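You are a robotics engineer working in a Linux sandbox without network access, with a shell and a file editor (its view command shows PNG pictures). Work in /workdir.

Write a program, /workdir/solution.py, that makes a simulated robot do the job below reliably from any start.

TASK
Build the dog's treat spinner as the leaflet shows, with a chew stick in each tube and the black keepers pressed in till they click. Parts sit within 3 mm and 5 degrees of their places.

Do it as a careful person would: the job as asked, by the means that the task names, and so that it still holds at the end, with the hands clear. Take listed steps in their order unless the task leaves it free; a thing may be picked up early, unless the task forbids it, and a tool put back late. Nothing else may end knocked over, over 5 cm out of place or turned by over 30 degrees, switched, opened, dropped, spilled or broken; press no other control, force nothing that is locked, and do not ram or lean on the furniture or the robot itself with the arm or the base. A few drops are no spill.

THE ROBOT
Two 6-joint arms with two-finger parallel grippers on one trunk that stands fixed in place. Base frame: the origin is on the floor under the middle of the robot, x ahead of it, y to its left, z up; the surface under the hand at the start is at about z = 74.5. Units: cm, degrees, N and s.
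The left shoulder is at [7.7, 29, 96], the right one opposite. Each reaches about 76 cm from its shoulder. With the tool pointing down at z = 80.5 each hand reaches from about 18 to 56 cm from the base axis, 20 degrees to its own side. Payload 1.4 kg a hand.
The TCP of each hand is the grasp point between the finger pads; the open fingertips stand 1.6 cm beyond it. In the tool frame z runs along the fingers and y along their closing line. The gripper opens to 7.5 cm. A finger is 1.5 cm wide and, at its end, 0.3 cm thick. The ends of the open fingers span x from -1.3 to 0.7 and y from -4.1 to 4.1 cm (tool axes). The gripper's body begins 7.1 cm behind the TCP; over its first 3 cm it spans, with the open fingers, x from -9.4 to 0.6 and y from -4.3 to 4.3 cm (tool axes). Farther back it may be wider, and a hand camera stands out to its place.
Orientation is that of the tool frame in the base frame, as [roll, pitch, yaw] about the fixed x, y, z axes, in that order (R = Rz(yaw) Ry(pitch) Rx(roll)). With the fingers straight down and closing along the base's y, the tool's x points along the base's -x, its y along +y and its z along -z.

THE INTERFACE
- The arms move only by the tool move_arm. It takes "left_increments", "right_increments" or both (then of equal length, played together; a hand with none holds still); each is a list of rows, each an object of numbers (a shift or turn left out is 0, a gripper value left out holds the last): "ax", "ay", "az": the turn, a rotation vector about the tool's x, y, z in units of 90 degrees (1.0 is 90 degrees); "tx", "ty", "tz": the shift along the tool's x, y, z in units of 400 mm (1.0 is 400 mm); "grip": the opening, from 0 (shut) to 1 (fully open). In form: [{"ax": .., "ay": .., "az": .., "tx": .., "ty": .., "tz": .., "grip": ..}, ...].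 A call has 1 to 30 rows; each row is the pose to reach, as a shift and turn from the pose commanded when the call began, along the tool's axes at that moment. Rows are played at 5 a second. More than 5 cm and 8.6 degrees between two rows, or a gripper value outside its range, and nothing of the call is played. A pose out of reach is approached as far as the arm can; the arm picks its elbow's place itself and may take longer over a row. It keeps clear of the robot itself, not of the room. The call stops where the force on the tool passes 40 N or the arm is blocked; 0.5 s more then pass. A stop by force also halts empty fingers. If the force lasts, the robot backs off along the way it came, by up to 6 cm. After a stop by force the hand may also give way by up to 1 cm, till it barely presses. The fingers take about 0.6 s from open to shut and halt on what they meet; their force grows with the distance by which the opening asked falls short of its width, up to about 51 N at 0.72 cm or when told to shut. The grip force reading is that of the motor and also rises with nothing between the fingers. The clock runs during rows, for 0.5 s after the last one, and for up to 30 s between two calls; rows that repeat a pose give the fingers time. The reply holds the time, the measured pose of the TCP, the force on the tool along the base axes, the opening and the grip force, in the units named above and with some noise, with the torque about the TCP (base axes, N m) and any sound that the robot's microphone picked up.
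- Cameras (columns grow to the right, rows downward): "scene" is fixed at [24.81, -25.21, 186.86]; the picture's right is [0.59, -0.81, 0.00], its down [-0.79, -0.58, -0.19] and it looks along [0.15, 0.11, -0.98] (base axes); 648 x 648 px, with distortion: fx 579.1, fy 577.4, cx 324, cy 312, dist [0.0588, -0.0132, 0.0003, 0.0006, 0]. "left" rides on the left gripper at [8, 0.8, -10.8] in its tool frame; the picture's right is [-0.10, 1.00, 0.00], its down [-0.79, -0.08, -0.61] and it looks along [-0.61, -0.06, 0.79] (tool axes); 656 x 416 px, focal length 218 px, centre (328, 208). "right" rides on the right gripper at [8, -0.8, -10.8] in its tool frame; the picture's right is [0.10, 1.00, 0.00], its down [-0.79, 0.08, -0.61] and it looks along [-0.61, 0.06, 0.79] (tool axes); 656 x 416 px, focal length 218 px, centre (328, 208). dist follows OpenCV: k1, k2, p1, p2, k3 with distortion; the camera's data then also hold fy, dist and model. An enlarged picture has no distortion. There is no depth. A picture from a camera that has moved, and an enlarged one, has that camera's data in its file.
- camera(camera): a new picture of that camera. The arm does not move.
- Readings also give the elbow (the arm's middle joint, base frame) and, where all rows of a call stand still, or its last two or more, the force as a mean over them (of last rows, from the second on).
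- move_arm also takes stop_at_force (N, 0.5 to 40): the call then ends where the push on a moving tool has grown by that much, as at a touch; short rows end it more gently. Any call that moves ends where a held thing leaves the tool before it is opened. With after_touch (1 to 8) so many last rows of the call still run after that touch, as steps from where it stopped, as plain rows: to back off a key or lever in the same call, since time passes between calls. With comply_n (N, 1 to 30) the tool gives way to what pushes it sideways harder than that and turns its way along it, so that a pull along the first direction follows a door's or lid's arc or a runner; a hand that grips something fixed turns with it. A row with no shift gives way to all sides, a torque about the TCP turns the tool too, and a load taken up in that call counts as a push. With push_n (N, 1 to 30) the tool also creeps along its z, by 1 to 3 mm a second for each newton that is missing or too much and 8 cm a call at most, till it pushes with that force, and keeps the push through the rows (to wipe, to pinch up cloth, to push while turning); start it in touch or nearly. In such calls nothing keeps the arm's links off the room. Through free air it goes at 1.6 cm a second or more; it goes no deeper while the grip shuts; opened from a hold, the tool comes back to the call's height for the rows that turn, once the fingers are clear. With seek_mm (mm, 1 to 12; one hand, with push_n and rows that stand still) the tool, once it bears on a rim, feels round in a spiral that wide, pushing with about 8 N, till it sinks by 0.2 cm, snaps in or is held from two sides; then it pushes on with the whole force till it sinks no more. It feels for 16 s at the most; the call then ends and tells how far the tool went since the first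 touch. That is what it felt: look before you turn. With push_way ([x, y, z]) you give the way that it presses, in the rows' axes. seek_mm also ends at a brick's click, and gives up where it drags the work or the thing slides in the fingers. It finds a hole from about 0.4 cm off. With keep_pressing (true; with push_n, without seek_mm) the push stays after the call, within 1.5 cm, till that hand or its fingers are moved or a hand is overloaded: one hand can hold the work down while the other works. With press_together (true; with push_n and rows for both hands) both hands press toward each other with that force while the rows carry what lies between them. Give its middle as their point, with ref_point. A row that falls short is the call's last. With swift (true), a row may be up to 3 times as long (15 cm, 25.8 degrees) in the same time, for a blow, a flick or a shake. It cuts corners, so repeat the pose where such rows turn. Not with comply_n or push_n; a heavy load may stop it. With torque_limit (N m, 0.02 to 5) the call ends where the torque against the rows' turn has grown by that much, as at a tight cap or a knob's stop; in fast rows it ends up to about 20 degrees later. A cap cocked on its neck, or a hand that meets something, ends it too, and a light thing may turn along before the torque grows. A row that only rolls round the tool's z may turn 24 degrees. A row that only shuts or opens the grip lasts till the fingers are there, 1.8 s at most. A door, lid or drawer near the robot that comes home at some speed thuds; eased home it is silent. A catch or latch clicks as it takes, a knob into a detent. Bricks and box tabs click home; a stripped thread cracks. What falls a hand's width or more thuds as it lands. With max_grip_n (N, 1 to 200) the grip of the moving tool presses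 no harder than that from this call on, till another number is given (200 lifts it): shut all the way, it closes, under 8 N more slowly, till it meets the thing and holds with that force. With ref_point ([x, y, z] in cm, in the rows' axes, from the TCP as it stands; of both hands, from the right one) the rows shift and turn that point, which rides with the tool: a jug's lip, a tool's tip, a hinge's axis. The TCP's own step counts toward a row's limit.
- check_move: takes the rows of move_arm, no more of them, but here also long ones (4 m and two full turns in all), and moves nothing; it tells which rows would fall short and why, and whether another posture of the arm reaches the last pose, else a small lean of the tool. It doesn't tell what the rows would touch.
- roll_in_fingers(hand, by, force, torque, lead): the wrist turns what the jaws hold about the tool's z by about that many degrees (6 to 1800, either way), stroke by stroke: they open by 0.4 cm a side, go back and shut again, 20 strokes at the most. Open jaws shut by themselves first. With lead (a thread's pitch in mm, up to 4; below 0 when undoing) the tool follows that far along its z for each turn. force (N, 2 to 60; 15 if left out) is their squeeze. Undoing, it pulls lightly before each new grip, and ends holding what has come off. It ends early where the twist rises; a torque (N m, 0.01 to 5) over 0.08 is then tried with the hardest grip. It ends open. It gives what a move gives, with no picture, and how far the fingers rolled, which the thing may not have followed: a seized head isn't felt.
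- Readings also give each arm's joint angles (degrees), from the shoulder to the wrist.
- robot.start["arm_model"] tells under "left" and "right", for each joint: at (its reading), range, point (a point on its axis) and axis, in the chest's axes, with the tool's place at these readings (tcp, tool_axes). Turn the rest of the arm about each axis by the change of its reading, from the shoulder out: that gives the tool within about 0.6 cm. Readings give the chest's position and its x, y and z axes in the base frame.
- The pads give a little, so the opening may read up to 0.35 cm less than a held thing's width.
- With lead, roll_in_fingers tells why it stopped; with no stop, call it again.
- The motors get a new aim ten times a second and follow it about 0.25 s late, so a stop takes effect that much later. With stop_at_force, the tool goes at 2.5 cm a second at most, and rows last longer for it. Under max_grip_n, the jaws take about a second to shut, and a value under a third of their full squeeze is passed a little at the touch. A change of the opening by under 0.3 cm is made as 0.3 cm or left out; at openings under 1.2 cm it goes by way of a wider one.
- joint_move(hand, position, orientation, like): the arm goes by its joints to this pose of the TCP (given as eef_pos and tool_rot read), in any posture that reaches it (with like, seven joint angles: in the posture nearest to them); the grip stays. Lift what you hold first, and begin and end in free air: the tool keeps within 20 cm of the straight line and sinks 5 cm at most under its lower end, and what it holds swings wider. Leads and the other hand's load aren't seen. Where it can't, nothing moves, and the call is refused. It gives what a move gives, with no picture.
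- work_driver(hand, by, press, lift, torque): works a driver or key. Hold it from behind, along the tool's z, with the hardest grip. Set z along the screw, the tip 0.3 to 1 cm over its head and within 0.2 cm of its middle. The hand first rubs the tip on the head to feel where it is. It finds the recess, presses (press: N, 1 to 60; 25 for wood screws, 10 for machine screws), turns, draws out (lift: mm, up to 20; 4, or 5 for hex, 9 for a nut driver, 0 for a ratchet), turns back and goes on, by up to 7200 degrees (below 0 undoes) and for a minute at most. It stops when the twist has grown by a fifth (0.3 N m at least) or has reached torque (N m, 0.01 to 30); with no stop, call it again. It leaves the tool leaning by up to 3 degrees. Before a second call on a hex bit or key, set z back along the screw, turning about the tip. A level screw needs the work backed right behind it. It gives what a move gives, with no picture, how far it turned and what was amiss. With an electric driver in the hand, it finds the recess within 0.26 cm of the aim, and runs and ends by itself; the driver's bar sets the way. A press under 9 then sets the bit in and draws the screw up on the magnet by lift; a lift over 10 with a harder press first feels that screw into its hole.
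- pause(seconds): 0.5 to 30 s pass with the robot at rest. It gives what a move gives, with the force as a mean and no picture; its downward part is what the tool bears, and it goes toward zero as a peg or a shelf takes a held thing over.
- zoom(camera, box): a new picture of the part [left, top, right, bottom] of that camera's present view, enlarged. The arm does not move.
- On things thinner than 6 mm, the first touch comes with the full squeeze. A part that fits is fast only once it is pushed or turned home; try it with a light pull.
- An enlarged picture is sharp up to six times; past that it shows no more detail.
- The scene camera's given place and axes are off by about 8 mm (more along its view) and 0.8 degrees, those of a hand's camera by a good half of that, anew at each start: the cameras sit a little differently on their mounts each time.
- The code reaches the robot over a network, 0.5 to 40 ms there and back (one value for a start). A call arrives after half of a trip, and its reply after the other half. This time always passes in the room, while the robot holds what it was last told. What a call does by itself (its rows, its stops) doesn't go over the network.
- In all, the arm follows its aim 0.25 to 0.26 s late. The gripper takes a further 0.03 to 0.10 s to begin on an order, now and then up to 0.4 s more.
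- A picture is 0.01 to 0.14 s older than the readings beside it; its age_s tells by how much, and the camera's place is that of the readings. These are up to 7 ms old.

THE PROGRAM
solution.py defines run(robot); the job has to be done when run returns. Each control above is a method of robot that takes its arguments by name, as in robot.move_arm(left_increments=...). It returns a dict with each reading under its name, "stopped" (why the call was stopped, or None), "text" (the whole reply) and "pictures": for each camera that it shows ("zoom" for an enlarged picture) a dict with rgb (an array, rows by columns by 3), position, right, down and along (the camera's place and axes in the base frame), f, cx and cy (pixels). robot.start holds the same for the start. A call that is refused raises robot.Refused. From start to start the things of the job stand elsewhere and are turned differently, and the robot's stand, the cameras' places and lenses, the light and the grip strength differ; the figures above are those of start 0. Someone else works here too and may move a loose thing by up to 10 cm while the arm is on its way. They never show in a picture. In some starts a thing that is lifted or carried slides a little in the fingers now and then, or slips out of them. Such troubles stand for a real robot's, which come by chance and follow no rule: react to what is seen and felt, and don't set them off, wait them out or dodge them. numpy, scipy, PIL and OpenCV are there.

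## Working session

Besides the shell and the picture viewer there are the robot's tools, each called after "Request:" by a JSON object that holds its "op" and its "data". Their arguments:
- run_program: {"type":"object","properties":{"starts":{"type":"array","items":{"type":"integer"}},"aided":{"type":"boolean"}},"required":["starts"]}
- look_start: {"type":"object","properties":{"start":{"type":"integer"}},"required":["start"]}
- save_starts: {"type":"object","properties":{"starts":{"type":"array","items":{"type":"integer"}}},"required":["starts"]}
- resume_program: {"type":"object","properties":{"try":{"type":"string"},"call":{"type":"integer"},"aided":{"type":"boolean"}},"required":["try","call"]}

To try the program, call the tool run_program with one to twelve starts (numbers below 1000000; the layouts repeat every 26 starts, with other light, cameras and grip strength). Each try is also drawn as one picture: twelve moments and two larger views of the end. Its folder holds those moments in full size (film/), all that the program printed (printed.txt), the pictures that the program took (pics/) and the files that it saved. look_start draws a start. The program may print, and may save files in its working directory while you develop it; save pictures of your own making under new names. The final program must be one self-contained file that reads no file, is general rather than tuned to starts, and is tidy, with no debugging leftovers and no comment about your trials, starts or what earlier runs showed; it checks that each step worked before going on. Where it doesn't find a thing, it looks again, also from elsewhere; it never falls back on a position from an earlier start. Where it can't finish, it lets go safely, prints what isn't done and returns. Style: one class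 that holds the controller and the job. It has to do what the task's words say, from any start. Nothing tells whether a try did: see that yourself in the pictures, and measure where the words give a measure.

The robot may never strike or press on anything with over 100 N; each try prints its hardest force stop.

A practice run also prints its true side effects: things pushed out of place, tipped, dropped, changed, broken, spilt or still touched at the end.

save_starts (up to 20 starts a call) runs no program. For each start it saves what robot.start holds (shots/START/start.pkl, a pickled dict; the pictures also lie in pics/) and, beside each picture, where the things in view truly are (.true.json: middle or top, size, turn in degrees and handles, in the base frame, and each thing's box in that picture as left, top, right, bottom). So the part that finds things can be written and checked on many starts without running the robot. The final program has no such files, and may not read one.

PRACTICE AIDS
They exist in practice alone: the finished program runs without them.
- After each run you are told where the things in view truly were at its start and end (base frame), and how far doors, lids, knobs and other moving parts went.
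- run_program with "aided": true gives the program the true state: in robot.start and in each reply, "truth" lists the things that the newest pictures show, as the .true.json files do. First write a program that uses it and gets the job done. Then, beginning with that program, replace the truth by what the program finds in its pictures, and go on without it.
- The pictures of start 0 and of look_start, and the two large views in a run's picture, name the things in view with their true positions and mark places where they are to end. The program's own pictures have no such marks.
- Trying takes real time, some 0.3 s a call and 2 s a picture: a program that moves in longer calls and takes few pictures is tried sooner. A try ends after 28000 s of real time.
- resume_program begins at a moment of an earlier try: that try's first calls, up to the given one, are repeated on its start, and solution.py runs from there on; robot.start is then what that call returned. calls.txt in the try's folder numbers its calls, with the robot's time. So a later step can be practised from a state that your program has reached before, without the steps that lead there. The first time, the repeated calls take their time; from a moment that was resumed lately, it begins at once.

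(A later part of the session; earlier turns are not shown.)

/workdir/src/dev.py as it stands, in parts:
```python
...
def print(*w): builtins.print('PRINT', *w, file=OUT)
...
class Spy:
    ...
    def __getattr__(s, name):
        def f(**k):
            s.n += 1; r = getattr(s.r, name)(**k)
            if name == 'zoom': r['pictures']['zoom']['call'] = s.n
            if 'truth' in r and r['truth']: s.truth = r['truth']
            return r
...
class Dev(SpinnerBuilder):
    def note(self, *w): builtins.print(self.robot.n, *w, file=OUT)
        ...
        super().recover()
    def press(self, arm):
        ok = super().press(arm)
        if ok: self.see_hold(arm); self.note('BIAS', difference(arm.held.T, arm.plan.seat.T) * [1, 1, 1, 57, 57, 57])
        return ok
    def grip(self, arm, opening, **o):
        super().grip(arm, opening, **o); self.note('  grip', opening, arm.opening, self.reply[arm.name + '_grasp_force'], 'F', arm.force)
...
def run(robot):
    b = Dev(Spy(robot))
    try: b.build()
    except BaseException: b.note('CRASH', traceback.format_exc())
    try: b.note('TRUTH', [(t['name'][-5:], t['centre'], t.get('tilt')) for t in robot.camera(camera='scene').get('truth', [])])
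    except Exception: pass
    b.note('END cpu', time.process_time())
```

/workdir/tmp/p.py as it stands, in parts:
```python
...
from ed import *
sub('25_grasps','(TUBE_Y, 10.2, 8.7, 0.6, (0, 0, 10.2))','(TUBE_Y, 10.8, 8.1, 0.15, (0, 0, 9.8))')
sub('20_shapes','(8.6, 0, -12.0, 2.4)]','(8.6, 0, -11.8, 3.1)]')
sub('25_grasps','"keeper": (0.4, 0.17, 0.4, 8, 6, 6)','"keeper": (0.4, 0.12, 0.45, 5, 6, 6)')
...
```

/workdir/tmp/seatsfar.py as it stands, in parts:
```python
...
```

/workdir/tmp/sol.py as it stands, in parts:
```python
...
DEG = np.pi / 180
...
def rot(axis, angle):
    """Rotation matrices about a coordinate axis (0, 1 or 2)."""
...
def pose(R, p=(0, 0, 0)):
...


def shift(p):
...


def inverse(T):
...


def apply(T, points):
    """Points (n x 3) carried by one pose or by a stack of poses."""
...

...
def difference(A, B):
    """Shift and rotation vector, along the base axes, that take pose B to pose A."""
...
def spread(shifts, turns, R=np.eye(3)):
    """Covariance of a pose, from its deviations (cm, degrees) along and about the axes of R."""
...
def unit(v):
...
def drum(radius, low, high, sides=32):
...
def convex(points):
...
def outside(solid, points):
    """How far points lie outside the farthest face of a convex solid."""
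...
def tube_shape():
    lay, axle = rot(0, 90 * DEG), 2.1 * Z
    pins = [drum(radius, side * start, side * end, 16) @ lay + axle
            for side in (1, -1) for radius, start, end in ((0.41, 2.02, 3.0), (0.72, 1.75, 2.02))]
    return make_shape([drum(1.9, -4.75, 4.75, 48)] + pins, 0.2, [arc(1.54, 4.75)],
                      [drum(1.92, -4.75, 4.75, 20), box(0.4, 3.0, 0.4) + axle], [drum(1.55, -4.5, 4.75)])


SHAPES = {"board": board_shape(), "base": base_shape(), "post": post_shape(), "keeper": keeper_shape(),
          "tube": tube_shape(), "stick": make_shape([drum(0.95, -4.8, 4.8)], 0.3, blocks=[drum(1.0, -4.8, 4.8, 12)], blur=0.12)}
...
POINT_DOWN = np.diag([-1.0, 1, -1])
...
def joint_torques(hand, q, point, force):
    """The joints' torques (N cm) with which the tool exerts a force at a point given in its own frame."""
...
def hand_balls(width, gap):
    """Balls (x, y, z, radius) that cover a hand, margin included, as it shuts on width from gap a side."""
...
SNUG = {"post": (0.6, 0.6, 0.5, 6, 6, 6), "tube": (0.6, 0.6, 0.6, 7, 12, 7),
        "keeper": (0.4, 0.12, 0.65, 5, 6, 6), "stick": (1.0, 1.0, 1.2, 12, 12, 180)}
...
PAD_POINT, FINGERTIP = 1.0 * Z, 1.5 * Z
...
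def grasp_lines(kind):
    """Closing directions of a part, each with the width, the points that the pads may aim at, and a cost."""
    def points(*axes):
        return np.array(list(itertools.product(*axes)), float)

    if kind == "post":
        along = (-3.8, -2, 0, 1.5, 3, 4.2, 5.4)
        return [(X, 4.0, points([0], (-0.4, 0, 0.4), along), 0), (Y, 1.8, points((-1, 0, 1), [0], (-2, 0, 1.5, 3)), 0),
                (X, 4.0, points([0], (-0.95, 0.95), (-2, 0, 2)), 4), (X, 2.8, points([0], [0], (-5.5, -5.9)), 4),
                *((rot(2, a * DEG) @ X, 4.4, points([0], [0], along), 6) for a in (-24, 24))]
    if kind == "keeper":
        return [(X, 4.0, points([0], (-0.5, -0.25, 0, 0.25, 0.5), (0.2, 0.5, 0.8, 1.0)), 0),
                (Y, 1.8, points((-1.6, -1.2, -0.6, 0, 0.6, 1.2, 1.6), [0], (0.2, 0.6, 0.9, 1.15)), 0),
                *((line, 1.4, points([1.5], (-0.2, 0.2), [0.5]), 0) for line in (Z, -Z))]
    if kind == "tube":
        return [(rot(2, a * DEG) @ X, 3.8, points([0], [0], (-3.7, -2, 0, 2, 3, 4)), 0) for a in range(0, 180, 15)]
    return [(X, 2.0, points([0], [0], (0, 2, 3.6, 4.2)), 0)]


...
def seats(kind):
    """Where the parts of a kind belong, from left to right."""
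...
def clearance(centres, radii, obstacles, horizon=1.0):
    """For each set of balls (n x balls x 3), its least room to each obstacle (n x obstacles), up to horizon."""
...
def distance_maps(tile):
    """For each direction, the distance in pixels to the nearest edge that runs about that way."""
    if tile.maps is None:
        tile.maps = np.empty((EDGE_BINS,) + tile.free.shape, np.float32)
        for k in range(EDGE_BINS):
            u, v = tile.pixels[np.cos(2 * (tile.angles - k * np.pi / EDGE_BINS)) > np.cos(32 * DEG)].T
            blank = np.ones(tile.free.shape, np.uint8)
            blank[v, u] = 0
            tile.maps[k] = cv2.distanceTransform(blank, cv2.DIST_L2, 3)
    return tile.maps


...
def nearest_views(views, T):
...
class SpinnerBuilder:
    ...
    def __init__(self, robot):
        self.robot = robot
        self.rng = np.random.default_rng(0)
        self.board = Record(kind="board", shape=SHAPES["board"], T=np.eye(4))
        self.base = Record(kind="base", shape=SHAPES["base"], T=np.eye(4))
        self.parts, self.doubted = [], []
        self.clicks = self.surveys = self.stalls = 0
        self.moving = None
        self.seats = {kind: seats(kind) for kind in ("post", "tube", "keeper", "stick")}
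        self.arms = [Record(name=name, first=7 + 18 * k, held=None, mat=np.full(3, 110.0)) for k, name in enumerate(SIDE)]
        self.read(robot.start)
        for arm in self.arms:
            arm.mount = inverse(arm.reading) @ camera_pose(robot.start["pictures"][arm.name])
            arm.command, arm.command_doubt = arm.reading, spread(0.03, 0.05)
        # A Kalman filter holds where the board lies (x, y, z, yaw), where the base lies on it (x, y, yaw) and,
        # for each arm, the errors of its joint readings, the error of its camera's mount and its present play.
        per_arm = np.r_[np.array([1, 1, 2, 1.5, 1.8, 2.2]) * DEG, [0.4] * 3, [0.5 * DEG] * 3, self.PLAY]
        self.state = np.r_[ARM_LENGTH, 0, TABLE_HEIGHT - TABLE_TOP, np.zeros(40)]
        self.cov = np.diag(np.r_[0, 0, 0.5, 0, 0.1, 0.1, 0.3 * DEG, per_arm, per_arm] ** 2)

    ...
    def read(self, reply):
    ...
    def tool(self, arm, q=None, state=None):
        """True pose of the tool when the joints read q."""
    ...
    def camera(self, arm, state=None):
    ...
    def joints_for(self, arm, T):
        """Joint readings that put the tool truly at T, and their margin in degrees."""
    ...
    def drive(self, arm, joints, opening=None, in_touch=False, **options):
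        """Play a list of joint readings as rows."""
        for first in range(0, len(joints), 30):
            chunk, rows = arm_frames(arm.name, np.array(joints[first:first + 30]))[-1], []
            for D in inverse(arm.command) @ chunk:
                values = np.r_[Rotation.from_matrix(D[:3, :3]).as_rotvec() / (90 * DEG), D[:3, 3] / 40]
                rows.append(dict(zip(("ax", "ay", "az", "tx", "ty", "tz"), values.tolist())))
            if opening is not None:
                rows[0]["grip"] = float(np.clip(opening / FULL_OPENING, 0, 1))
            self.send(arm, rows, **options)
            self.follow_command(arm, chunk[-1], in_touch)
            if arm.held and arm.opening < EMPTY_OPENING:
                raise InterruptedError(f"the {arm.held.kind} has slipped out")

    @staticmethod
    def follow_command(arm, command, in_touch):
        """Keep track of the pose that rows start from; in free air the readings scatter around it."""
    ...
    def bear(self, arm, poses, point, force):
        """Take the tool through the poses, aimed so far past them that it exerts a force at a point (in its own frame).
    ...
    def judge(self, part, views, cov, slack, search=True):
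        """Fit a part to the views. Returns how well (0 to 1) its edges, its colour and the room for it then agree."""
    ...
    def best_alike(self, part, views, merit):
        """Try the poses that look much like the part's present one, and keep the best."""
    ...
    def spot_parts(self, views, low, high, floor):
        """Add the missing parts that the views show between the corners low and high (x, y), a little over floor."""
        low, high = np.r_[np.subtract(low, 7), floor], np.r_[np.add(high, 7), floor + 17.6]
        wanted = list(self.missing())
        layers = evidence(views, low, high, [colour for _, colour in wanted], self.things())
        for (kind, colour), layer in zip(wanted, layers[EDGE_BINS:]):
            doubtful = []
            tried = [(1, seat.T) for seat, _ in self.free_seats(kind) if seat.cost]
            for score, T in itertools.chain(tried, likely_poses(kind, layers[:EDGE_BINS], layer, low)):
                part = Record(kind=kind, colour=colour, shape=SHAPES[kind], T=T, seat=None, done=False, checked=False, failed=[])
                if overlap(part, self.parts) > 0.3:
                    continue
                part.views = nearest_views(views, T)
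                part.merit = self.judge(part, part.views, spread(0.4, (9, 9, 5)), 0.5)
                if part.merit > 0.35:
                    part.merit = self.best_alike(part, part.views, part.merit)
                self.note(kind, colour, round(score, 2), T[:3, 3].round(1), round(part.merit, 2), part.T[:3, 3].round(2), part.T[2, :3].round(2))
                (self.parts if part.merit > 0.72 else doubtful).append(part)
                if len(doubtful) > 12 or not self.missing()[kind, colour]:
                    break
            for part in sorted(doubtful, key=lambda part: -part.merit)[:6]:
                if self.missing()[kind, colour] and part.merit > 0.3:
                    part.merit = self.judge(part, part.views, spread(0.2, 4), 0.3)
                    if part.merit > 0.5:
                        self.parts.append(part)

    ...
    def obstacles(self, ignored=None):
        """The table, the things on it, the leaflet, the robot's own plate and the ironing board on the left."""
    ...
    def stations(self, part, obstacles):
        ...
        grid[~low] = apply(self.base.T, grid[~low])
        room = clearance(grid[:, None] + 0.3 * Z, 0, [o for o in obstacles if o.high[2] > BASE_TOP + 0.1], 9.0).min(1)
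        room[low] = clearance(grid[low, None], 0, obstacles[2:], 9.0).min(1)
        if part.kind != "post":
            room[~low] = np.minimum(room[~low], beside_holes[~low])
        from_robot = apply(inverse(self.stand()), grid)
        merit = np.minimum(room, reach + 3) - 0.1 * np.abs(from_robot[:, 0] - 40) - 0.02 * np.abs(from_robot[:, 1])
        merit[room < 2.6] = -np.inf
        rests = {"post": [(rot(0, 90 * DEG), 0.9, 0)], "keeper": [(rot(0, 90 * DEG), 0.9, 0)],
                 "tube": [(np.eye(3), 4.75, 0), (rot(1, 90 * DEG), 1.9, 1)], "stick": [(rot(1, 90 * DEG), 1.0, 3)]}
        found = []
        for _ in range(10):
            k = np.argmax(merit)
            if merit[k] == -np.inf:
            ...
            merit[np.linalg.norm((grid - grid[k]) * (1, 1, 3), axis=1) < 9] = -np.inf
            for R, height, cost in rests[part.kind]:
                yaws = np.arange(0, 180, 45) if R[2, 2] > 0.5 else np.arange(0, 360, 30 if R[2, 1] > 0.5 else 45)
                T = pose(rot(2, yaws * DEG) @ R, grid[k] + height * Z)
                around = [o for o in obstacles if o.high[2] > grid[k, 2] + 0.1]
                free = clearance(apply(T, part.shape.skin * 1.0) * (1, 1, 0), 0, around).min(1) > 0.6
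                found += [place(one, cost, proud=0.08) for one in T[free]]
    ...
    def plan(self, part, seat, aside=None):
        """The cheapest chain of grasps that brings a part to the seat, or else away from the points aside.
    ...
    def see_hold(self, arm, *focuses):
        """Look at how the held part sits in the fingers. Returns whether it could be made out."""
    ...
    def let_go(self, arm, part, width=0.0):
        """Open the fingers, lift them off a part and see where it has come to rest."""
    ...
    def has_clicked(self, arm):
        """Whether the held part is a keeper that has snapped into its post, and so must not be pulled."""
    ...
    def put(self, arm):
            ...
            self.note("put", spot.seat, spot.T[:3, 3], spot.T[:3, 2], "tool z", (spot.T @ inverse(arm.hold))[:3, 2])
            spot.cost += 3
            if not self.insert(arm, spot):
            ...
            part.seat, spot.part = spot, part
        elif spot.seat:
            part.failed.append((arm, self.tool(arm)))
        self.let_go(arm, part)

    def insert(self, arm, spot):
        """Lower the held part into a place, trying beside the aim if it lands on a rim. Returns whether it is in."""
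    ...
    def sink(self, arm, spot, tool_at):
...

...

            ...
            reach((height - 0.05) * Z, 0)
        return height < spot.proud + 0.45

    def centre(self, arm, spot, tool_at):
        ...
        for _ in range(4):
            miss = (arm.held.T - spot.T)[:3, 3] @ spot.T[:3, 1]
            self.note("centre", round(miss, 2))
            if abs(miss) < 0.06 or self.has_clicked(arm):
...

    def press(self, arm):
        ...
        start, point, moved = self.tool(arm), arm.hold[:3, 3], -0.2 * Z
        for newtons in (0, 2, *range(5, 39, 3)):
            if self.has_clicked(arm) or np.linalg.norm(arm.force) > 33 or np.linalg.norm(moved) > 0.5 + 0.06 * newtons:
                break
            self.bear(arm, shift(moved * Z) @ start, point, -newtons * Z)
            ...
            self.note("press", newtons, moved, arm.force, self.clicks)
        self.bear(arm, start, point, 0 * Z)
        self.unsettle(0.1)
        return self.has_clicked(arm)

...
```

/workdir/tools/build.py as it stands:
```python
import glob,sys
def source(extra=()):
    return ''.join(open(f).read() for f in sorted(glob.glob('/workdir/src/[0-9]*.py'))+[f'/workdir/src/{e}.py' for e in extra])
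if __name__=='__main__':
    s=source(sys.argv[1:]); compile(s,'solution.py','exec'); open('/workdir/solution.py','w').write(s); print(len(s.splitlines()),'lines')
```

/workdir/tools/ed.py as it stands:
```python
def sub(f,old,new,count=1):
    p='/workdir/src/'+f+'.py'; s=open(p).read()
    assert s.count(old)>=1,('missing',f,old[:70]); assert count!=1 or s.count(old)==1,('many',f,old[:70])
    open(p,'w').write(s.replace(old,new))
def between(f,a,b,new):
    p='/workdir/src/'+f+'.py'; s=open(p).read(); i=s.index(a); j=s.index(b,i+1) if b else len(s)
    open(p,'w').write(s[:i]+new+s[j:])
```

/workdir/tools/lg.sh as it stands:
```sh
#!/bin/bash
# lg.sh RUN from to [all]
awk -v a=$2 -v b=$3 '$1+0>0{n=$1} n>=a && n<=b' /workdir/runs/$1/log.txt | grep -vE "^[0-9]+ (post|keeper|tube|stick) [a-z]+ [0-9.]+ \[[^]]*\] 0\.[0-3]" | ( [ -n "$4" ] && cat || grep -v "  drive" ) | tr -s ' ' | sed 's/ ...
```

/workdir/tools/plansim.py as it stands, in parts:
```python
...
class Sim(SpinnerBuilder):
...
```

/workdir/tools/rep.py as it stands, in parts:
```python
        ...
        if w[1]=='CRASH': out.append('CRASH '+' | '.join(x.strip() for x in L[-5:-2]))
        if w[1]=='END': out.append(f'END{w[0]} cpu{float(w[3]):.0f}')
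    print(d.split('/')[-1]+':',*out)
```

```bash
cd /workdir && cat > tmp/fine.py <<'E'
import sys; sys.path.insert(0,'/workdir/tools')
from plansim import *
np.set_printoptions(precision=2,suppress=True,linewidth=200)
b=Sim(21,0); P=b.parts; b.parts=[]
for kind in ('post','tube'):
    for seat,p in zip(b.seats[kind],[p for p in P if p.kind==kind]): p.T=seat.T; p.seat=seat; b.parts.append(p)
seat=b.seats['keeper'][1]; obs=b.obstacles()
pad = np.array([(x, 0, z) for x in np.arange(-1.3, 0.6, 0.1) for z in np.arange(-0.7, 1.6, 0.1) if x - z > -2.2])
tubes=[o for o in obs if abs(o.high[2]-14.05)<.01 or abs(o.high[2]-11.8)<.01]; posts=[o for o in obs if abs(o.high[2]-13)<.01]
aims=np.array([(x,0,z) for x in np.arange(-2.4,0,0.1) for z in np.arange(0,1.6,0.1)])
for tilt in range(30,95,5):
    R=rot(1,-tilt*DEG)@POINT_DOWN; G=pose(R,aims-R@PAD_POINT); T=seat.T@G
    share=(outside(convex(SHAPES['keeper'].blocks[0]),apply(G,pad))<0).mean(1)
    balls=hand_balls(1.8,0.3); c=apply(T,balls[:,:3])
    rt,rp=clearance(c,balls[:,3],tubes).min(1),clearance(c,balls[:,3],posts).min(1)
    out=[]
    for lim in (0,-0.2):
        ok=(rt>lim)&(rp>lim); k=np.argmax(share*ok); out+= [lim,aims[k],'share %.2f rt %.2f rp %.2f |'%((share*ok)[k],rt[k],rp[k])]
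    q,m=b.joints_for(b.arms[1],T[k]); t=joint_torques('right',q,inverse(G[k])[:3,3],-15*Z)/100
    print(tilt,*out,'margin %.1f %.1f'%(m,b.joints_for(b.arms[1],shift(3*Z)@T[k])[1]),(q/DEG).round(),t[3:])
E
python3 tmp/fine.py
```

```text
30 0 [-2.   0.   0.7] share 0.19 rt 0.01 rp 0.02 | -0.2 [-1.6  0.   0.5] share 0.37 rt -0.19 rp -0.18 | margin -7.5 -7.5 [ 28.  71. -76. -22. -14. -25.] [1.38 0.41 0.  ]
35 0 [-2.1  0.   0.5] share 0.20 rt 0.01 rp 0.02 | -0.2 [-1.6  0.   0.5] share 0.36 rt -0.19 rp -0.20 | margin 6.9 0.9 [ 29.  57. -48. -41. -16. -24.] [1.65 0.5  0.  ]
40 0 [-2.2  0.   0.4] share 0.18 rt 0.03 rp 0.03 | -0.2 [-1.6  0.   0.6] share 0.31 rt -0.19 rp -0.10 | margin 13.9 10.5 [ 30.  50. -33. -53. -18. -23.] [ 1.9   0.57 -0.  ]
45 0 [-2.2  0.   0.4] share 0.16 rt 0.07 rp 0.00 | -0.2 [-1.6  0.   0.6] share 0.31 rt -0.19 rp -0.11 | margin 19.2 16.6 [ 30.  46. -23. -64. -21. -22.] [ 2.14  0.63 -0.  ]
50 0 [-1.7  0.   1. ] share 0.16 rt 0.03 rp 0.30 | -0.2 [-1.6  0.   0.6] share 0.30 rt -0.19 rp -0.10 | margin 23.6 21.4 [ 31.  43. -14. -74. -23. -21.] [2.37 0.67 0.  ]
55 0 [-1.7  0.   0.9] share 0.19 rt 0.01 rp 0.20 | -0.2 [-1.3  0.   0.7] share 0.32 rt -0.19 rp 0.00 | margin 26.8 25.0 [ 32.  41.  -8. -84. -25. -19.] [ 2.54  0.66 -0.  ]
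60 0 [-1.8  0.   0.9] share 0.16 rt 0.06 rp 0.22 | -0.2 [-1.3  0.   0.7] share 0.32 rt -0.19 rp 0.02 | margin 30.1 28.6 [ 32.  39.  -1. -94. -28. -18.] [2.74 0.65 0.  ]
65 0 [-1.8  0.   0.8] share 0.18 rt 0.04 rp 0.14 | -0.2 [-1.4  0.   0.6] share 0.33 rt -0.16 rp -0.06 | margin 33.1 31.9 [  33.   39.    5. -104.  -30.  -15.] [2.92 0.62 0.  ]
70 0 [-1.8  0.   0.8] share 0.18 rt 0.04 rp 0.16 | -0.2 [-1.5  0.   0.5] share 0.33 rt -0.20 rp -0.14 | margin 35.7 34.7 [  34.   39.   10. -115.  -32.  -13.] [ 3.08  0.56 -0.  ]
75 0 [-1.8  0.   0.7] share 0.19 rt 0.03 rp 0.09 | -0.2 [-1.4  0.   0.5] share 0.35 rt -0.17 rp -0.11 | margin 37.5 36.8 [  34.   40.   14. -126.  -33.  -10.] [ 3.2   0.45 -0.  ]
80 0 [-1.8  0.   0.6] share 0.21 rt 0.00 rp 0.02 | -0.2 [-1.4  0.   0.4] share 0.37 rt -0.20 rp -0.18 | margin 39.0 38.5 [  35.   42.   17. -136.  -34.   -7.] [3.3  0.32 0.  ]
85 0 [-1.8  0.   0.6] share 0.21 rt 0.02 rp 0.06 | -0.2 [-1.4  0.   0.4] share 0.37 rt -0.17 rp -0.14 | margin 30.8 35.9 [  35.   45.   19. -147.  -35.   -4.] [ 3.38  0.17 -0.  ]
90 0 [-1.8  0.   0.6] share 0.20 rt 0.02 rp 0.09 | -0.2 [-1.4  0.   0.4] share 0.37 rt -0.17 rp -0.12 | margin 20.4 25.2 [  36.   48.   20. -158.  -36.   -0.] [3.43 0.   0.  ]
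```

```bash
cd /workdir && python3 - <<'E'
import sys; sys.path.insert(0,'tools')
from ed import *
sub('20_shapes','drum(1.92, -4.75, 4.75, 20)','drum(1.8, -4.75, 4.7, 20)')
sub('25_grasps','points((-1.6, -1.2, -0.6, 0, 0.6, 1.2, 1.6), [0], (0.2, 0.6, 0.9, 1.15))','points((-1.9, -1.6, -1.1, -0.4, 0.4, 1.1, 1.6, 1.9), [0], (0.2, 0.6, 0.9, 1.15))')
between('70_plan','        rests = {"post"','        found = []','''        flat, lying, upturned = rot(0, 90 * DEG), rot(1, 90 * DEG), rot(0, np.pi)
        rests = {"post": [(flat, 0.9, 0), (lying, 2.0, 4)], "keeper": [(flat, 0.9, 0), (lying, 2.0, 4), (upturned, 1.2, 4)],
                 "tube": [(np.eye(3), 4.75, 0), (lying, 1.9, 1), (upturned, 4.75, 4)], "stick": [(lying, 1.0, 3)]}
        rests = [(R, height, cost) for R, height, cost in rests[part.kind] if cost < 4 or abs(R[2] @ part.T[2, :3]) > 0.8]
''')
sub('70_plan','for R, height, cost in rests[part.kind]:\n                yaws = np.arange(0, 180, 45) if R[2, 2] > 0.5','for R, height, cost in rests:\n                yaws = np.arange(0, 180, 45) if abs(R[2, 2]) > 0.5')
sub('70_plan','part.shape.skin * 1.0','part.shape.skin')
sub('30_vision','tile.free.shape, np.float32)\n        for k','tile.free.shape, np.float16)\n        for k')
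sub('60_find','''                part.views = nearest_views(views, T)
                part.merit = self.judge(part, part.views, spread(0.4, (9, 9, 5)), 0.5)
                if part.merit > 0.35:
                    part.merit = self.best_alike(part, part.views, part.merit)''','''                part.merit = self.judge(part, nearest_views(views, T), spread(0.4, (9, 9, 5)), 0.5)
                if part.merit > 0.35:
                    part.merit = self.best_alike(part, nearest_views(views, T), part.merit)''')
sub('60_find','self.judge(part, part.views, spread(0.2, 4), 0.3)','self.judge(part, nearest_views(views, part.T), spread(0.2, 4), 0.3)')
sub('40_robot','''                raise InterruptedError(f"the {arm.held.kind} has slipped out")
''','''                raise InterruptedError(f"the {arm.held.kind} has slipped out")
            if "leant on" in self.reply["text"]:
                raise InterruptedError("the arm has touched something")
''')
sub('40_robot','        self.moving = None\n','        self.moving, self.press_limit = None, 23\n')
sub('80_act','''        for newtons in (0, 2, *range(5, 39, 3)):
            if self.has_clicked(arm) or np.linalg.norm(arm.force) > 33 or np.linalg.norm(moved) > 0.5 + 0.06 * newtons:
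                break''','''        for newtons in (0, *range(2, self.press_limit + 1, 3)):
            if self.has_clicked(arm) or np.linalg.norm(arm.force) > 33 or np.linalg.norm(moved) > 0.5 + 0.06 * newtons:
                break''')
sub('80_act','''        self.bear(arm, start, point, 0 * Z)
''','''        self.press_limit = max(newtons + 3, 20) if self.has_clicked(arm) else min(self.press_limit + 2, 38)
        self.bear(arm, shift(-0.15 * Z) @ start, point, 0 * Z)
''')
sub('80_act','return height < spot.proud + 0.45','return height < spot.proud + min(SNUG[arm.held.kind][2], 0.65)')
sub('80_act','spot.cost += 3','spot.cost += 7')
sub('80_act','''            miss = (arm.held.T - spot.T)[:3, 3] @ spot.T[:3, 1]
''','''            # The keeper rests on the post, which settles how far from the camera it is.
            miss, sight = (arm.held.T - spot.T)[:3, 3] - 0.15 * Z, unit((spot.T - self.camera(arm))[:3, 3])
            slip = -sight * miss[2] * sight[2] * (miss[2] < 0.5)
            arm.held.T = shift(slip) @ arm.held.T
            arm.hold = inverse(self.tool(arm)) @ arm.held.T
            miss = (miss + slip) @ spot.T[:3, 1]
''') if 0 else None
sub('80_act','''        elif spot.seat:
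            part.failed.append((arm, self.tool(arm)))
        self.let_go(arm, part)
''','''        self.let_go(arm, part)
''') if 0 else None
s=open('src/dev.py').read()
s=s.replace("s.n += 1; r =","s.n += 1\n            if s.n == 1400: raise SystemExit\n            r =").replace("b.note('END cpu', time.process_time())","import resource; b.note('END cpu', time.process_time(), 'rss', resource.getrusage(resource.RUSAGE_SELF).ru_maxrss // 1024)")
s=s.replace('''    def press(self, arm):
        ok = super().press(arm)
        if ok: self.see_hold(arm); self.note('BIAS', difference(arm.held.T, arm.plan.seat.T) * [1, 1, 1, 57, 57, 57])
        return ok
''','')
open('src/dev.py','w').write(s)
s=open('tools/rep.py').read().replace("cpu{float(w[3]):.0f}'","cpu{float(w[3]):.0f} {w[-1]}MB'"); open('tools/rep.py','w').write(s)
E
python3 tools/build.py dev; python3 tmp/seatsfar.py 19 21 24| tr -s ' ' | grep -E "^[0-9]|keeper 1";  (timeout 540 python3 tools/plansim.py 1 2 7 8 9 10 13 4 6 > tmp/ps1.txt 2>&1 &  timeout 540 python3 tools/plansim.py 1 19 21 24 20 22 23 25 > tmp/ps2.txt 2>&1; wait); cat tmp/ps1.txt tmp/ps2.txt
```

```text
1835 lines
19 [60.7 -2.5]
 keeper 1 9.3 [75 34] best 3.5 L w 1.8 z [0.57, 0.0, -0.82] x [-0.8 0. -0.6] [-1.9 0. 0.9] ws {1.8, 4.0}
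 keeper 1 3.1 [46 39] best 9.2 L w 1.8 z [0.64, 0.0, -0.77] x [-0.8 0. -0.6] [-1.9 0. 0.9] ws {1.8, 4.0}
 keeper 1 -3.1 [35 47] best 4.3 R w 1.8 z [0.57, 0.0, -0.82] x [-0.8 0. -0.6] [-1.9 0. 0.9] ws {1.8, 4.0}
 keeper 1 -9.3 [27 46] best 3.0 R w 1.8 z [0.5, 0.0, -0.87] x [-0.9 0. -0.5] [-1.9 0. 0.9] ws {1.8}
21 [60.7 -7.5]
 keeper 1 9.3 [81 39] best 7.9 L w 1.8 z [0.64, 0.0, -0.77] x [-0.8 0. -0.6] [-1.9 0. 0.9] ws {1.8, 4.0}
 keeper 1 3.1 [37 43] best 5.1 R w 1.8 z [0.57, 0.0, -0.82] x [-0.8 0. -0.6] [-1.9 0. 0.9] ws {1.8}
 keeper 1 -3.1 [28 46] best 3.7 R w 1.8 z [0.5, 0.0, -0.87] x [-0.9 0. -0.5] [-1.9 0. 0.9] ws {1.8}
 keeper 1 -9.3 [18 44] best 2.7 R w 1.8 z [0.5, 0.0, -0.87] x [-0.9 0. -0.5] [-1.9 0. 0.9] ws {1.8}
24 [60.7 2.5]
 keeper 1 9.3 [46 27] best 3.0 L w 1.8 z [0.5, 0.0, -0.87] x [-0.9 0. -0.5] [-1.9 0. 0.9] ws {1.8}
 keeper 1 3.1 [47 35] best 4.3 L w 1.8 z [0.57, 0.0, -0.82] x [-0.8 0. -0.6] [-1.9 0. 0.9] ws {1.8, 4.0}
 keeper 1 -3.1 [39 46] best 9.2 R w 1.8 z [0.64, 0.0, -0.77] x [-0.8 0. -0.6] [-1.9 0. 0.9] ws {1.8, 4.0}
 keeper 1 -9.3 [34 75] best 3.5 R w 1.8 z [0.57, 0.0, -0.82] x [-0.8 0. -0.6] [-1.9 0. 0.9] ws {1.8, 4.0}
2 [60.7  2.5] 14 left 0 p26>p21.p18>p8.[PUSH post[ 3.9 38.9  0.9]]p21>p16>p11>p5.[PUSH post[-5.2 17.   1.8]]p20>p14>p10>p4.t15>t10.t20.t20.k42>k38.k31>k18.k19>k14>k9.k18>k13>k7.s21.s27.s21. 114s
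7 [55.7 -7.5] 14 left 0 p5.p19.p16>p7.p24>p16.t10.t6.t5.k11>k7.k25~>k18>k13>k8.[PUSH keeper[ 5.  34.9  0.9]]k24>k19.[PUSH keeper[ 2.4 18.3  0.9]]k8.s11.s11.s6. 56s
8 [55.7  7.5] 14 left 0 p6.p5.p9>p4.[PUSH post[ 5.  41.1  0.9]]p11>p6.t9>t5.t6.t10.k11>k7.k18>k13.k18>k13.k12>k7.s7.s11.s19>s11. 40s
9 [55.7 -7.5] 14 left 0 p9>p4.p26>p22>p17.p21>p16>p7.p11>p6.t11.t5.t5.k7.k23>k19>k8.k23>k19.[PUSH keeper[ 0.4 38.3  0.9]]k12>k7.s11.s11.s6. 59s
10 [55.7  7.5] 14 left 0 p9>p5.p9>p5.p9>p4.p9>p4.t9>t5.t10>t6.t10.k7.k18>k13.k17>k13.[PUSH keeper[-15.9  22.1   0.9]]k7.s7.s11.s19>s11. 30s
13 [50.7 -7.5] 14 left 0 p5.p16>p8.p10>p4.[PUSH post[-8.4 26.6  0.9]]p10>p5.t5.t4.t4.k9.k18>k6.k20~>k14>k7.k22>k17>k11>k7.s6.s5.s5. 84s
4 [45.7  2.5] 14 left 0 p9>p5.p14>p9>p4.p9>p5.p9>p4.t5.t4.t4.k11>k6.k12>k6.k15>k11.k11>k7.s5.s6.s5. 46s
6 [50.7 -2.5] 14 left 0 p9>p4.p14>p10>p4.p10>p5.[PUSH post[-10.9   5.7   0.9]]p9>p5.t5.t5.t9>t4.k7.k14>k8.k17>k12.k11>k7.s11.s5.s5. 38s
19 [60.7 -2.5] 14 left 0 p29>p24.p26.p20>p16>p7.p16>p11>p5.t24>t20.t20.t10.k59>k55>k28.k47>k42>k25.k27>k22>k13.[PUSH keeper[ 5.7 29.6  0.9]]k14>k8.s27.s21.s21. 148s
21 [60.7 -7.5] 14 left 0 p33>p29.p34>p29.p31>p26.p17>p7.t24>t20.t10.t14>t10.k19>k14>k9.k20>k15>k9.k31>k26>k21>k16>k10.[PUSH keeper[-8.1 29.9  0.9]]k26>k21>k12.s21.s21.s11. 120s
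24 [60.7  2.5] 14 left 0 p5.p17>p8.p16>p11>p5.k5>[PUSH post[ 5.4 40.2  0.9]]p10>p4.t14>t10.t20.t24>t20.k42>k38.k32>k18.k19>k15>k9.k21~>k13>k7.s21.s27.s21. 141s
20 [50.7  7.5] 14 left 0 p9>p5.p5.p14>p9>p4.p16>p7.t4.t8>t4.t5.k11>k7.k16>k12.k16>k11.[PUSH keeper[-8.6 26.8  0.9]]k11>k7.s6.s11.s11. 33s
22 [ 45.7 -12.5] 14 left 0 p4.p8.p4.p9>p4.t4.t4.t9>t4.k11>k7.k16>k11>k5.k17>k11>k6.[PUSH keeper[-8.9 18.6  0.9]]k16>k12>k6.s5.s5.s5. 26s
23 [45.7 -7.5] 14 left 0 p4.p5.p14>p9>p4.p10>p5.t4.t9>t4.t4.k11>k7.k14>k5.k17>k12>k5.k12>k7.s6.s5.s5. 35s
```

Request:
{"op": "run_program", "data": {"starts": [19,21,24,2,13], "aided": true}}

```text
start 19: the program ran to its end; ended at 1584 s after 1151 calls; force stops 0; side effects: none; picture: runs/019_start19/film.png
truly, at the start (base frame, cm): forked post middle [44.7, 39.4, 76.1], turned -90.0 degrees; forked post middle [44.6, 6.0, 76.2], turned -23.0 degrees; forked post middle [62.8, 33.1, 76.2], turned 67.0 degrees; forked post middle [56.4, 36.6, 77.8], turned -80.0 degrees; treat tube middle [59.7, -41.8, 80.0], turned 12.0 degrees; chew stick middle [48.2, -23.5, 80.1], turned -90.0 degrees; treat tube middle [46.1, -15.3, 80.0], turned -161.0 degrees; chew stick middle [48.2, -30.5, 80.1], turned -90.0 degrees; treat tube middle [54.6, -33.5, 80.0], turned -126.0 degrees; chew stick middle [48.2, -37.5, 80.1], turned -90.0 degrees; axle keeper middle [43.4, 32.3, 76.2], turned 179.0 degrees; axle keeper middle [66.4, 27.1, 76.2], turned 84.0 degrees; axle keeper middle [47.2, -0.6, 76.2], turned -99.0 degrees; axle keeper middle [43.0, 18.5, 76.0], turned 180.0 degrees; spinner work board middle [60.7, -2.5, 75.9], turned -90.0 degrees; spinner base middle [60.7, -2.5, 76.4], turned -90.0 degrees
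truly, at the end (base frame, cm): forked post middle [60.7, -11.8, 82.1], turned 90.0 degrees; forked post middle [60.7, -5.6, 82.1], turned -90.0 degrees; forked post middle [60.7, 6.8, 82.1], turned -90.0 degrees; forked post middle [60.7, 0.6, 82.1], turned -90.0 degrees; treat tube middle [60.8, 3.6, 84.6], turned -90.0 degrees; chew stick middle [60.6, 3.8, 86.1], turned -89.0 degrees; treat tube middle [60.9, -2.6, 84.7], turned -90.0 degrees; chew stick middle [60.8, -8.7, 86.1], turned -77.0 degrees; treat tube middle [60.6, -8.7, 84.7], turned -90.0 degrees; chew stick middle [60.6, -2.7, 86.1], turned -21.0 degrees; axle keeper middle [60.7, 0.6, 88.5], turned 90.0 degrees; axle keeper middle [60.7, 6.8, 88.5], turned 90.0 degrees; axle keeper middle [60.7, -5.6, 88.5], turned 91.0 degrees; axle keeper middle [60.7, -11.8, 88.5], turned 90.0 degrees; tea towel middle [35.0, 75.2, 88.2], its own corners [[18.3, 86.5, 88.0], [18.5, 86.1, 88.2], [19.2, 86.2, 88.3], [19.6, 86.2, 88.6]], 27% lying open; ironing board middle [25.0, 75.0, 43.9], turned 0.0 degrees

start 21: the program ran to its end; ended at 1445 s after 1048 calls; force stops 0; side effects: none; picture: runs/019_start21/film.png
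truly, at the start (base frame, cm): forked post middle [45.3, 14.1, 77.0], turned 180.0 degrees; forked post middle [42.2, 21.9, 75.9], turned 0.0 degrees; forked post middle [46.0, -3.6, 76.2], turned -11.0 degrees; forked post middle [63.5, 10.7, 76.2], turned -148.0 degrees; treat tube middle [49.4, -55.3, 76.4], turned 169.0 degrees; chew stick middle [48.2, -28.5, 80.1], turned -90.0 degrees; treat tube middle [45.2, -10.7, 80.0], turned -131.0 degrees; chew stick middle [48.2, -35.5, 80.1], turned -90.0 degrees; treat tube middle [59.6, -34.8, 80.0], turned -69.0 degrees; chew stick middle [48.2, -42.5, 80.1], turned -90.0 degrees; axle keeper middle [44.0, 4.9, 76.2], turned -164.0 degrees; axle keeper middle [66.1, 24.5, 76.2], turned -46.0 degrees; axle keeper middle [45.4, 10.2, 76.2], turned 107.0 degrees; axle keeper middle [52.6, 22.4, 76.2], turned 160.0 degrees; tea towel middle [35.0, 70.2, 88.2], its own corners [[18.3, 81.5, 88.0], [18.5, 81.1, 88.2], [19.2, 81.2, 88.3], [19.6, 81.2, 88.6]], 27% lying open; ironing board middle [25.0, 70.0, 43.9], turned 0.0 degrees
truly, at the end (base frame, cm): forked post middle [60.7, -4.4, 82.1], turned 90.0 degrees; forked post middle [60.7, -10.6, 82.1], turned -90.0 degrees; forked post middle [60.7, -16.8, 82.1], turned 90.0 degrees; forked post middle [60.7, 1.8, 82.1], turned -90.0 degrees; treat tube middle [60.8, -1.3, 84.6], turned -89.0 degrees; chew stick middle [60.9, -7.7, 86.1], turned -46.0 degrees; treat tube middle [60.7, -7.5, 84.6], turned -90.0 degrees; chew stick middle [60.7, -13.8, 86.1], turned -45.0 degrees; treat tube middle [60.8, -13.8, 84.6], turned 90.0 degrees; chew stick middle [60.6, -1.4, 86.1], turned -60.0 degrees; axle keeper middle [60.7, -10.6, 88.5], turned 90.0 degrees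; axle keeper middle [60.7, -4.4, 88.5], turned 91.0 degrees; axle keeper middle [60.7, -16.8, 88.5], turned 90.0 degrees; axle keeper middle [60.7, 1.8, 88.5], turned 90.0 degrees; tea towel middle [35.0, 70.2, 88.2], its own corners [[18.3, 81.5, 88.0], [18.5, 81.1, 88.2], [19.2, 81.2, 88.3], [19.6, 81.2, 88.6]], 27% lying open; ironing board middle [25.0, 70.0, 43.9], turned 0.0 degrees

start 24: the program ran to its end; ended at 1470 s after 1115 calls; force stops 0; side effects: none; picture: runs/019_start24/film.png
truly, at the start (base frame, cm): forked post middle [45.6, 34.8, 77.7], turned -93.0 degrees; forked post middle [66.1, 42.7, 76.2], turned -52.0 degrees; forked post middle [64.8, 32.0, 76.2], turned -41.0 degrees; forked post middle [49.3, 8.2, 81.5], turned -21.0 degrees; treat tube middle [56.0, -28.8, 80.0], turned 111.0 degrees; chew stick middle [48.2, -18.5, 80.1], turned -90.0 degrees; treat tube middle [47.6, -10.5, 80.0], turned -14.0 degrees; chew stick middle [48.2, -25.5, 80.1], turned -90.0 degrees; treat tube middle [64.9, -33.0, 80.0], turned 97.0 degrees; chew stick middle [48.2, -32.5, 80.1], turned -90.0 degrees; axle keeper middle [47.3, 45.7, 75.7], turned 61.0 degrees; axle keeper middle [57.8, 44.8, 75.9], turned 90.0 degrees; axle keeper middle [44.4, 31.5, 76.2], turned 50.0 degrees; axle keeper middle [41.2, 38.4, 75.4], turned -171.0 degrees; tea towel middle [35.0, 80.2, 88.2], its own corners [[18.3, 91.5, 88.0], [18.5, 91.1, 88.2], [19.2, 91.2, 88.3], [19.6, 91.2, 88.6]], 27% lying open; ironing board middle [25.0, 80.0, 43.9], turned 0.0 degrees
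truly, at the end (base frame, cm): forked post middle [60.7, -0.6, 82.1], turned 90.0 degrees; forked post middle [60.7, 5.6, 82.1], turned -90.0 degrees; forked post middle [60.7, 11.8, 82.1], turned 90.0 degrees; forked post middle [60.7, -6.8, 82.1], turned -90.0 degrees; treat tube middle [60.7, 8.7, 84.6], turned 90.0 degrees; chew stick middle [60.6, 8.7, 86.1], turned -90.0 degrees; treat tube middle [60.6, 2.4, 84.6], turned 90.0 degrees; chew stick middle [60.9, 2.3, 86.1], turned -105.0 degrees; treat tube middle [60.7, -3.7, 84.6], turned -90.0 degrees; chew stick middle [60.8, -3.7, 86.1], turned -1.0 degrees; axle keeper middle [60.7, 11.8, 88.5], turned -90.0 degrees; axle keeper middle [60.7, -0.6, 88.5], turned 90.0 degrees; axle keeper middle [60.7, -6.8, 88.5], turned -90.0 degrees; axle keeper middle [60.7, 5.6, 88.5], turned 90.0 degrees; tea towel middle [35.0, 80.2, 88.2], its own corners [[18.3, 91.5, 88.0], [18.5, 91.1, 88.2], [19.2, 91.2, 88.3], [19.6, 91.2, 88.6]], 27% lying open; ironing board middle [25.0, 80.0, 43.9], turned 0.0 degrees

start 2: the program ran to its end; ended at 1250 s after 875 calls; force stops 0; side effects: none; picture: runs/019_start2/film.png
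truly, at the start (base frame, cm): forked post middle [44.7, 38.4, 76.9], turned 0.0 degrees; forked post middle [64.6, 41.4, 76.2], turned -73.0 degrees; forked post middle [49.1, 44.6, 75.9], turned -90.0 degrees; forked post middle [55.5, 19.5, 77.1], turned -89.0 degrees; treat tube middle [64.5, -28.8, 80.0], turned 15.0 degrees; chew stick middle [48.2, -18.5, 80.1], turned -90.0 degrees; treat tube middle [54.1, -22.6, 80.0], turned 3.0 degrees; chew stick middle [48.2, -25.5, 80.1], turned -90.0 degrees; treat tube middle [55.5, -36.5, 80.0], turned -149.0 degrees; chew stick middle [48.2, -32.5, 80.1], turned -90.0 degrees; axle keeper middle [49.3, 15.8, 76.2], turned 7.0 degrees; axle keeper middle [43.4, 34.6, 76.2], turned 180.0 degrees; axle keeper middle [43.8, 10.2, 76.2], turned -174.0 degrees; axle keeper middle [66.9, 27.3, 76.2], turned -20.0 degrees; tea towel middle [35.0, 80.2, 88.2], its own corners [[18.3, 91.5, 88.0], [18.5, 91.1, 88.2], [19.2, 91.2, 88.3], [19.6, 91.2, 88.6]], 27% lying open; ironing board middle [25.0, 80.0, 43.9], turned 0.0 degrees
truly, at the end (base frame, cm): forked post middle [60.6, -6.8, 82.1], turned 90.0 degrees; forked post middle [60.7, 11.8, 82.1], turned 90.0 degrees; forked post middle [60.7, -0.6, 82.1], turned 90.0 degrees; forked post middle [60.7, 5.6, 82.1], turned 90.0 degrees; treat tube middle [60.7, 8.7, 84.6], turned -90.0 degrees; chew stick middle [60.7, 8.6, 86.1], turned -90.0 degrees; treat tube middle [60.7, 2.5, 84.6], turned 90.0 degrees; chew stick middle [60.6, 2.5, 86.1], turned -15.0 degrees; treat tube middle [60.7, -3.7, 84.6], turned -90.0 degrees; chew stick middle [60.6, -3.9, 86.1], turned -90.0 degrees; axle keeper middle [60.7, -0.6, 88.5], turned 90.0 degrees; axle keeper middle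 [60.6, -6.8, 88.5], turned -90.0 degrees; axle keeper middle [60.7, 5.6, 88.5], turned 89.0 degrees; axle keeper middle [60.7, 11.8, 88.5], turned 90.0 degrees; tea towel middle [35.0, 80.2, 88.2], its own corners [[18.3, 91.5, 88.0], [18.5, 91.1, 88.2], [19.2, 91.2, 88.3], [19.6, 91.2, 88.6]], 27% lying open

start 13: the program ran to its end; ended at 3841 s after 1400 calls; force stops 5, the hardest at 62 N; side effects: none; picture: runs/019_start13/film.png
truly, at the start (base frame, cm): forked post middle [42.3, 19.1, 76.2], turned 80.0 degrees; forked post middle [45.6, 8.5, 76.2], turned -172.0 degrees; forked post middle [55.3, 19.6, 76.2], turned -36.0 degrees; forked post middle [35.9, 3.6, 76.2], turned 1.0 degrees; treat tube middle [35.4, -48.1, 80.0], turned -158.0 degrees; chew stick middle [38.2, -28.5, 80.1], turned -90.0 degrees; treat tube middle [37.3, -22.1, 80.0], turned 35.0 degrees; chew stick middle [38.2, -35.5, 80.1], turned -90.0 degrees; treat tube middle [49.0, -34.6, 80.0], turned -40.0 degrees; chew stick middle [38.2, -42.5, 80.1], turned -90.0 degrees; axle keeper middle [31.4, 14.7, 75.7], turned -168.0 degrees; axle keeper middle [52.3, 34.1, 76.0], turned 90.0 degrees; axle keeper middle [36.3, 34.9, 75.9], turned 90.0 degrees; axle keeper middle [34.8, -3.7, 76.2], turned 171.0 degrees; spinner base middle [50.7, -7.5, 76.4], turned -90.0 degrees; spinner work board middle [50.7, -7.5, 75.9], turned -90.0 degrees
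truly, at the end (base frame, cm): forked post middle [42.3, 19.1, 76.2], turned 78.0 degrees; forked post middle [41.6, 4.6, 78.9], turned 1.0 degrees; forked post middle [37.0, -8.5, 76.2], turned -3.0 degrees; forked post middle [35.9, 4.0, 76.2], turned -143.0 degrees; treat tube middle [35.4, -48.1, 80.0], turned -158.0 degrees; chew stick middle [38.2, -28.5, 80.1], turned -90.0 degrees; treat tube middle [34.9, -20.0, 77.2], turned 16.0 degrees; chew stick middle [38.2, -35.5, 80.1], turned -90.0 degrees; treat tube middle [49.0, -34.6, 80.0], turned -40.0 degrees; chew stick middle [38.2, -42.5, 80.1], turned -90.0 degrees; axle keeper middle [31.4, 14.7, 75.7], turned -168.0 degrees; axle keeper middle [52.3, 34.2, 76.0], turned 90.0 degrees; axle keeper middle [36.3, 34.9, 75.9], turned 90.0 degrees; axle keeper middle [34.7, -3.9, 76.2], turned 179.0 degrees; tea towel middle [25.0, 70.2, 88.2], its own corners [[8.3, 81.5, 88.0], [8.5, 81.1, 88.2], [9.2, 81.2, 88.3], [9.6, 81.2, 88.6]], 27% lying open; ironing board middle [15.0, 70.0, 43.9], turned 0.0 degrees
```

```bash
cd /workdir && python3 tools/rep.py 019; tools/lg.sh 019_start13 0 75 | head -90
```

```text
019_start2: 33pL>w 55pR>S 89pL>w 117pL>S 154pL>w 183pL>S 227DRAG 242pL>w 269pL>S 303tR>w {Stopped: (right hand): the held thing left the tool} {tube.} 328tL>w 350tL>S 383tR>w 405tL>S 439tR>S 473kL>w 496kR>S(14N) 534kL>w 559kL>S(17N) 596kL>w 618kL>w [642trk0.63] 642kL>S(17N) 678kL>w 699kL>w 723kL>S(14N) 758sL>S 792sR>S 826sR>S {spinner is built.} END874 cpu240 579MB
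019_start13: {post.} [76trk0.61] [76trk0.64] 76pR {Stopped: there is no clear way} 82pR {Stopped: there is no clear way} 88pR {Stopped: there is no clear way} 94pL>w>w 128pR {Stopped: (right hand): the force on the tool passed its limit at 62 N } 134pR {post.} 149pR {Stopped: there is no clear way} 155pR {Stopped: there is no clear way} 161pR {post.} {tube.} {stick.} {stick.} 211pR {Stopped: (right hand): the force on the tool passed its limit at 45 N } 216pR {Stopped: (right hand): the force on the tool passed its limit at 48 N } 220pL 231pL>w 253pR {Stopped: (right hand): the force on the tool passed its limit at 51 N } 258pR {post.} 272pR {Stopped: (right hand): the force on the tool passed its limit at 49 N } 276pR {post.} {keeper.} {keeper.} {post.} [301trk0.57] {post.} {post.} {post.} [312trk0.59] {post.} [323trk0.58] {post.} {keeper.} {keeper.} {post.} {keeper.} {post.} {keeper.} {keeper.} [380trk0.62] {post.} {keeper.} {post.} {post.} {keeper.} {post.} [457trk0.56] {post.} {post.} {post.} {post.} {post.} {post.} {keeper.} {keeper.} [525trk0.57] {post.} [548trk0.59] {post.} {post.} {post.} {post.} {post.} [581trk0.59] [581trk0.63] [581trk0.63] {post.} {post.} [603trk0.59] {post.} {keeper.} {post.} {keeper.} {keeper.} [657trk0.56] [668trk0.59] [668trk0.61] {keeper.} {post.} {post.} {post.} {keeper.} {post.} {post.} [734trk0.56] {keeper.} [734trk0.57] {keeper.} {post.} {post.} {post.} {post.} [778trk0.59] {post.} {post.} [800trk0.58] {keeper.} {keeper.} {post.} {keeper.} {post.} {post.} {post.} {keeper.} [844trk0.64] {post.} {post.} {keeper.} {post.} {keeper.} {post.} {post.} [899trk0.56] {post.} {keeper.} [919trk0.58] {keeper.} {post.} {post.} {keeper.} [965trk0.61] {keeper.} {post.} {post.} {post.} {post.} {post.} {keeper.} {post.} {post.} {post.} {post.} {keeper.}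 {keeper.} {post.} {post.} {post.} {keeper.} {stick.} {post.} {post.} {keeper.} {keeper.} {keeper.} [1166trk0.57] {post.} {post.} {keeper.} {post.} [1206trk0.58] {keeper.} {keeper.} {post.} {post.} {keeper.} {keeper.} {keeper.} {post.} [1278trk0.56] [1278trk0.6] {post.} {post.} {keeper.} {post.} {keeper.} {post.} {keeper.} {post.} {post.} {post.} {keeper.} {keeper.} {post.} {post.} {post.} {keeper.} {post.} {keeper.} CRASH ^^^^^^^^^^^^^^^^ | SystemExit |  END1400 cpu1363 1065MB
019_start19: 33pL>w 55pR>S 88pL {Stopped: (left hand): the held thing left the tool} {post.} 108pL>w 131pL>S 163pL>w 191pL>S 227pL>w 248pL>w 270pL>S 304tR>w 326tL>S 361tR>S 395tR>S {Stopped: (right hand): the held thing left the tool} {tube.} 416tR>S 449kL>w 471kL>w 495kR>S** 553kR>S(17N) 590kR>w 611kL>w 639kL>S 659kL 674kL>S 710kR>S 747kR>S 783kR>S(14N) 818kL {keeper.} 831kL>w 855kL>S(14N) 900DRAG 916kL>w 938kL>w 960kL>w 984kL {Stopped: (left hand): the held thing left the tool} {keeper.} 1003kL>S(17N) 1038sL>S 1071sR>S 1105sR>S [1138trk0.6] [1149trk0.57] {spinner is built.} END1150 cpu306 589MB
019_start21: 65pL>w 87pR>S 119pL>S* 164pL>w 187pL>S 222pL>S 242pL>w 263pL>S 284pL>S 305pL>S 336tR 340tR>w 362tR>S** 417tR>S 449tR>w 471tR>S 503kR>w 524kL>w 552kR>S(14N) 588kL>w 610kL>w 635kR>S(17N) 676kL>w 701kL>w* 735kR>S 756kR>S 792kR>S(17N) 838DRAG 854kL>w 875kL>S>w 901kL>S(14N) 936sR>S 971sR>S 1004sR>S [1046trk0.64] {spinner is built.} END1047 cpu293 586MB
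019_start24: 33pR>S 66pL>w 94pL>S 129pL>w 152pL>S 183pL>w 204pL>w 232pL>S********** 388tR>w 411tL>S 445tR>S 479tR>w 502tR>S 535kL>w 557kR>S(14N) 603kL {keeper.} 617kL>w 641kL>S(14N) 677kL>w 699kL>w 723kL>S** [781trk0.63] 781kL>S(17N) 816kL>w 837kL>w 859kL>w 883kL>S 920kL>S 956kL>S(14N) 1000sL>S 1033sR>S 1068sR>S {spinner is built.} END1114 cpu268 574MB
33 post wood 0.78 [-8.4 26.6 0.8] 0.85 [-8.42 26.57 0.89] [0.01 1. -0.01]
33 post wood 0.66 [-5.2 16.2 1.6] 0.75 [-5.1 15.97 0.98] [0.02 1. -0.02]
33 post wood 0.65 [4.8 27. 0.8] 0.94 [4.63 27.08 0.93] [-0.02 1. -0.]
33 post wood 0.56 [-20.8 -40.6 7.2] 0.52 [-21.71 -42.04 7.31] [-0.97 0.22 -0.06]
33 tube red 0.59 [-13.2 -43.4 9.6] 0.6 [-12.72 -44.21 10.53] [-0.16 -0.01 0.99]
33 tube blue 0.57 [2.4 -29. 5.6] 0.45 [2.38 -29.72 5.43] [-0.09 -0.06 -0.99]
33 keeper black 0.69 [1.6 41.8 0.8] 0.79 [1.63 41.64 0.71] [0.29 0.95 -0.07]
33 keeper black 0.68 [-19.6 22.2 0.] 0.74 [-19.27 22.15 0.34] [0.04 -0.04 -1.]
33 keeper black 0.61 [-14.4 42.6 0.8] 0.78 [-14.43 42.4 0.51] [-0.25 0.96 0.11]
33 stick brown 0.62 [-10.4 -38.2 9.6] 0.63 [-10.29 -38.29 9.45] [0.03 -0.05 1.]
33 stick brown 0.58 [-20.4 55.4 5.6] 0.4 [-20.14 55.51 5.49] [-1. -0. -0.]
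33 stick brown 0.51 [-20. 49. 5.6] 0.46 [-19.66 49.02 6.04] [-1. -0.02 0.03]
33 stick brown 0.51 [-18.8 47. 7.2] 0.43 [-18.94 46.31 7.11] [-0.98 -0.06 0.2]
33 stick brown 0.5 [-18.8 51.8 7.2] 0.57 [-18.84 51.78 7.25] [-0.96 0.04 0.28]
65 track post 0.86 [0.04 -0. 0.04 0.17 -1.02 0.08]
65 track post 0.0 [-0.01 0.01 -0.04 0.01 1.14 0.14]
65 track post 0.0 [-0.01 0.01 -0.05 -0.01 1.51 0.1]
PRINT The post is not where it was.
65 track post 0.93 [-0. -0.01 -0.02 0.5 -0.3 0.12]
65 track keeper 0.76 [0.01 -0.01 -0. -0.59 1.99 0.89]
65 stick brown 0.6 [-9.4 -27. 9.6] 0.66 [-9.78 -27.29 9.28] [0.01 -0.09 1.]
65 stick brown 0.51 [-9.8 -19.4 9.6] 0.46 [-10.27 -19.86 9.34] [-0.06 -0.04 1.]
65 stick brown 0.43 [-7.4 -26.6 9.6] 0.45 [-7.91 -26.92 9.62] [-0.13 -0.06 0.99]
```

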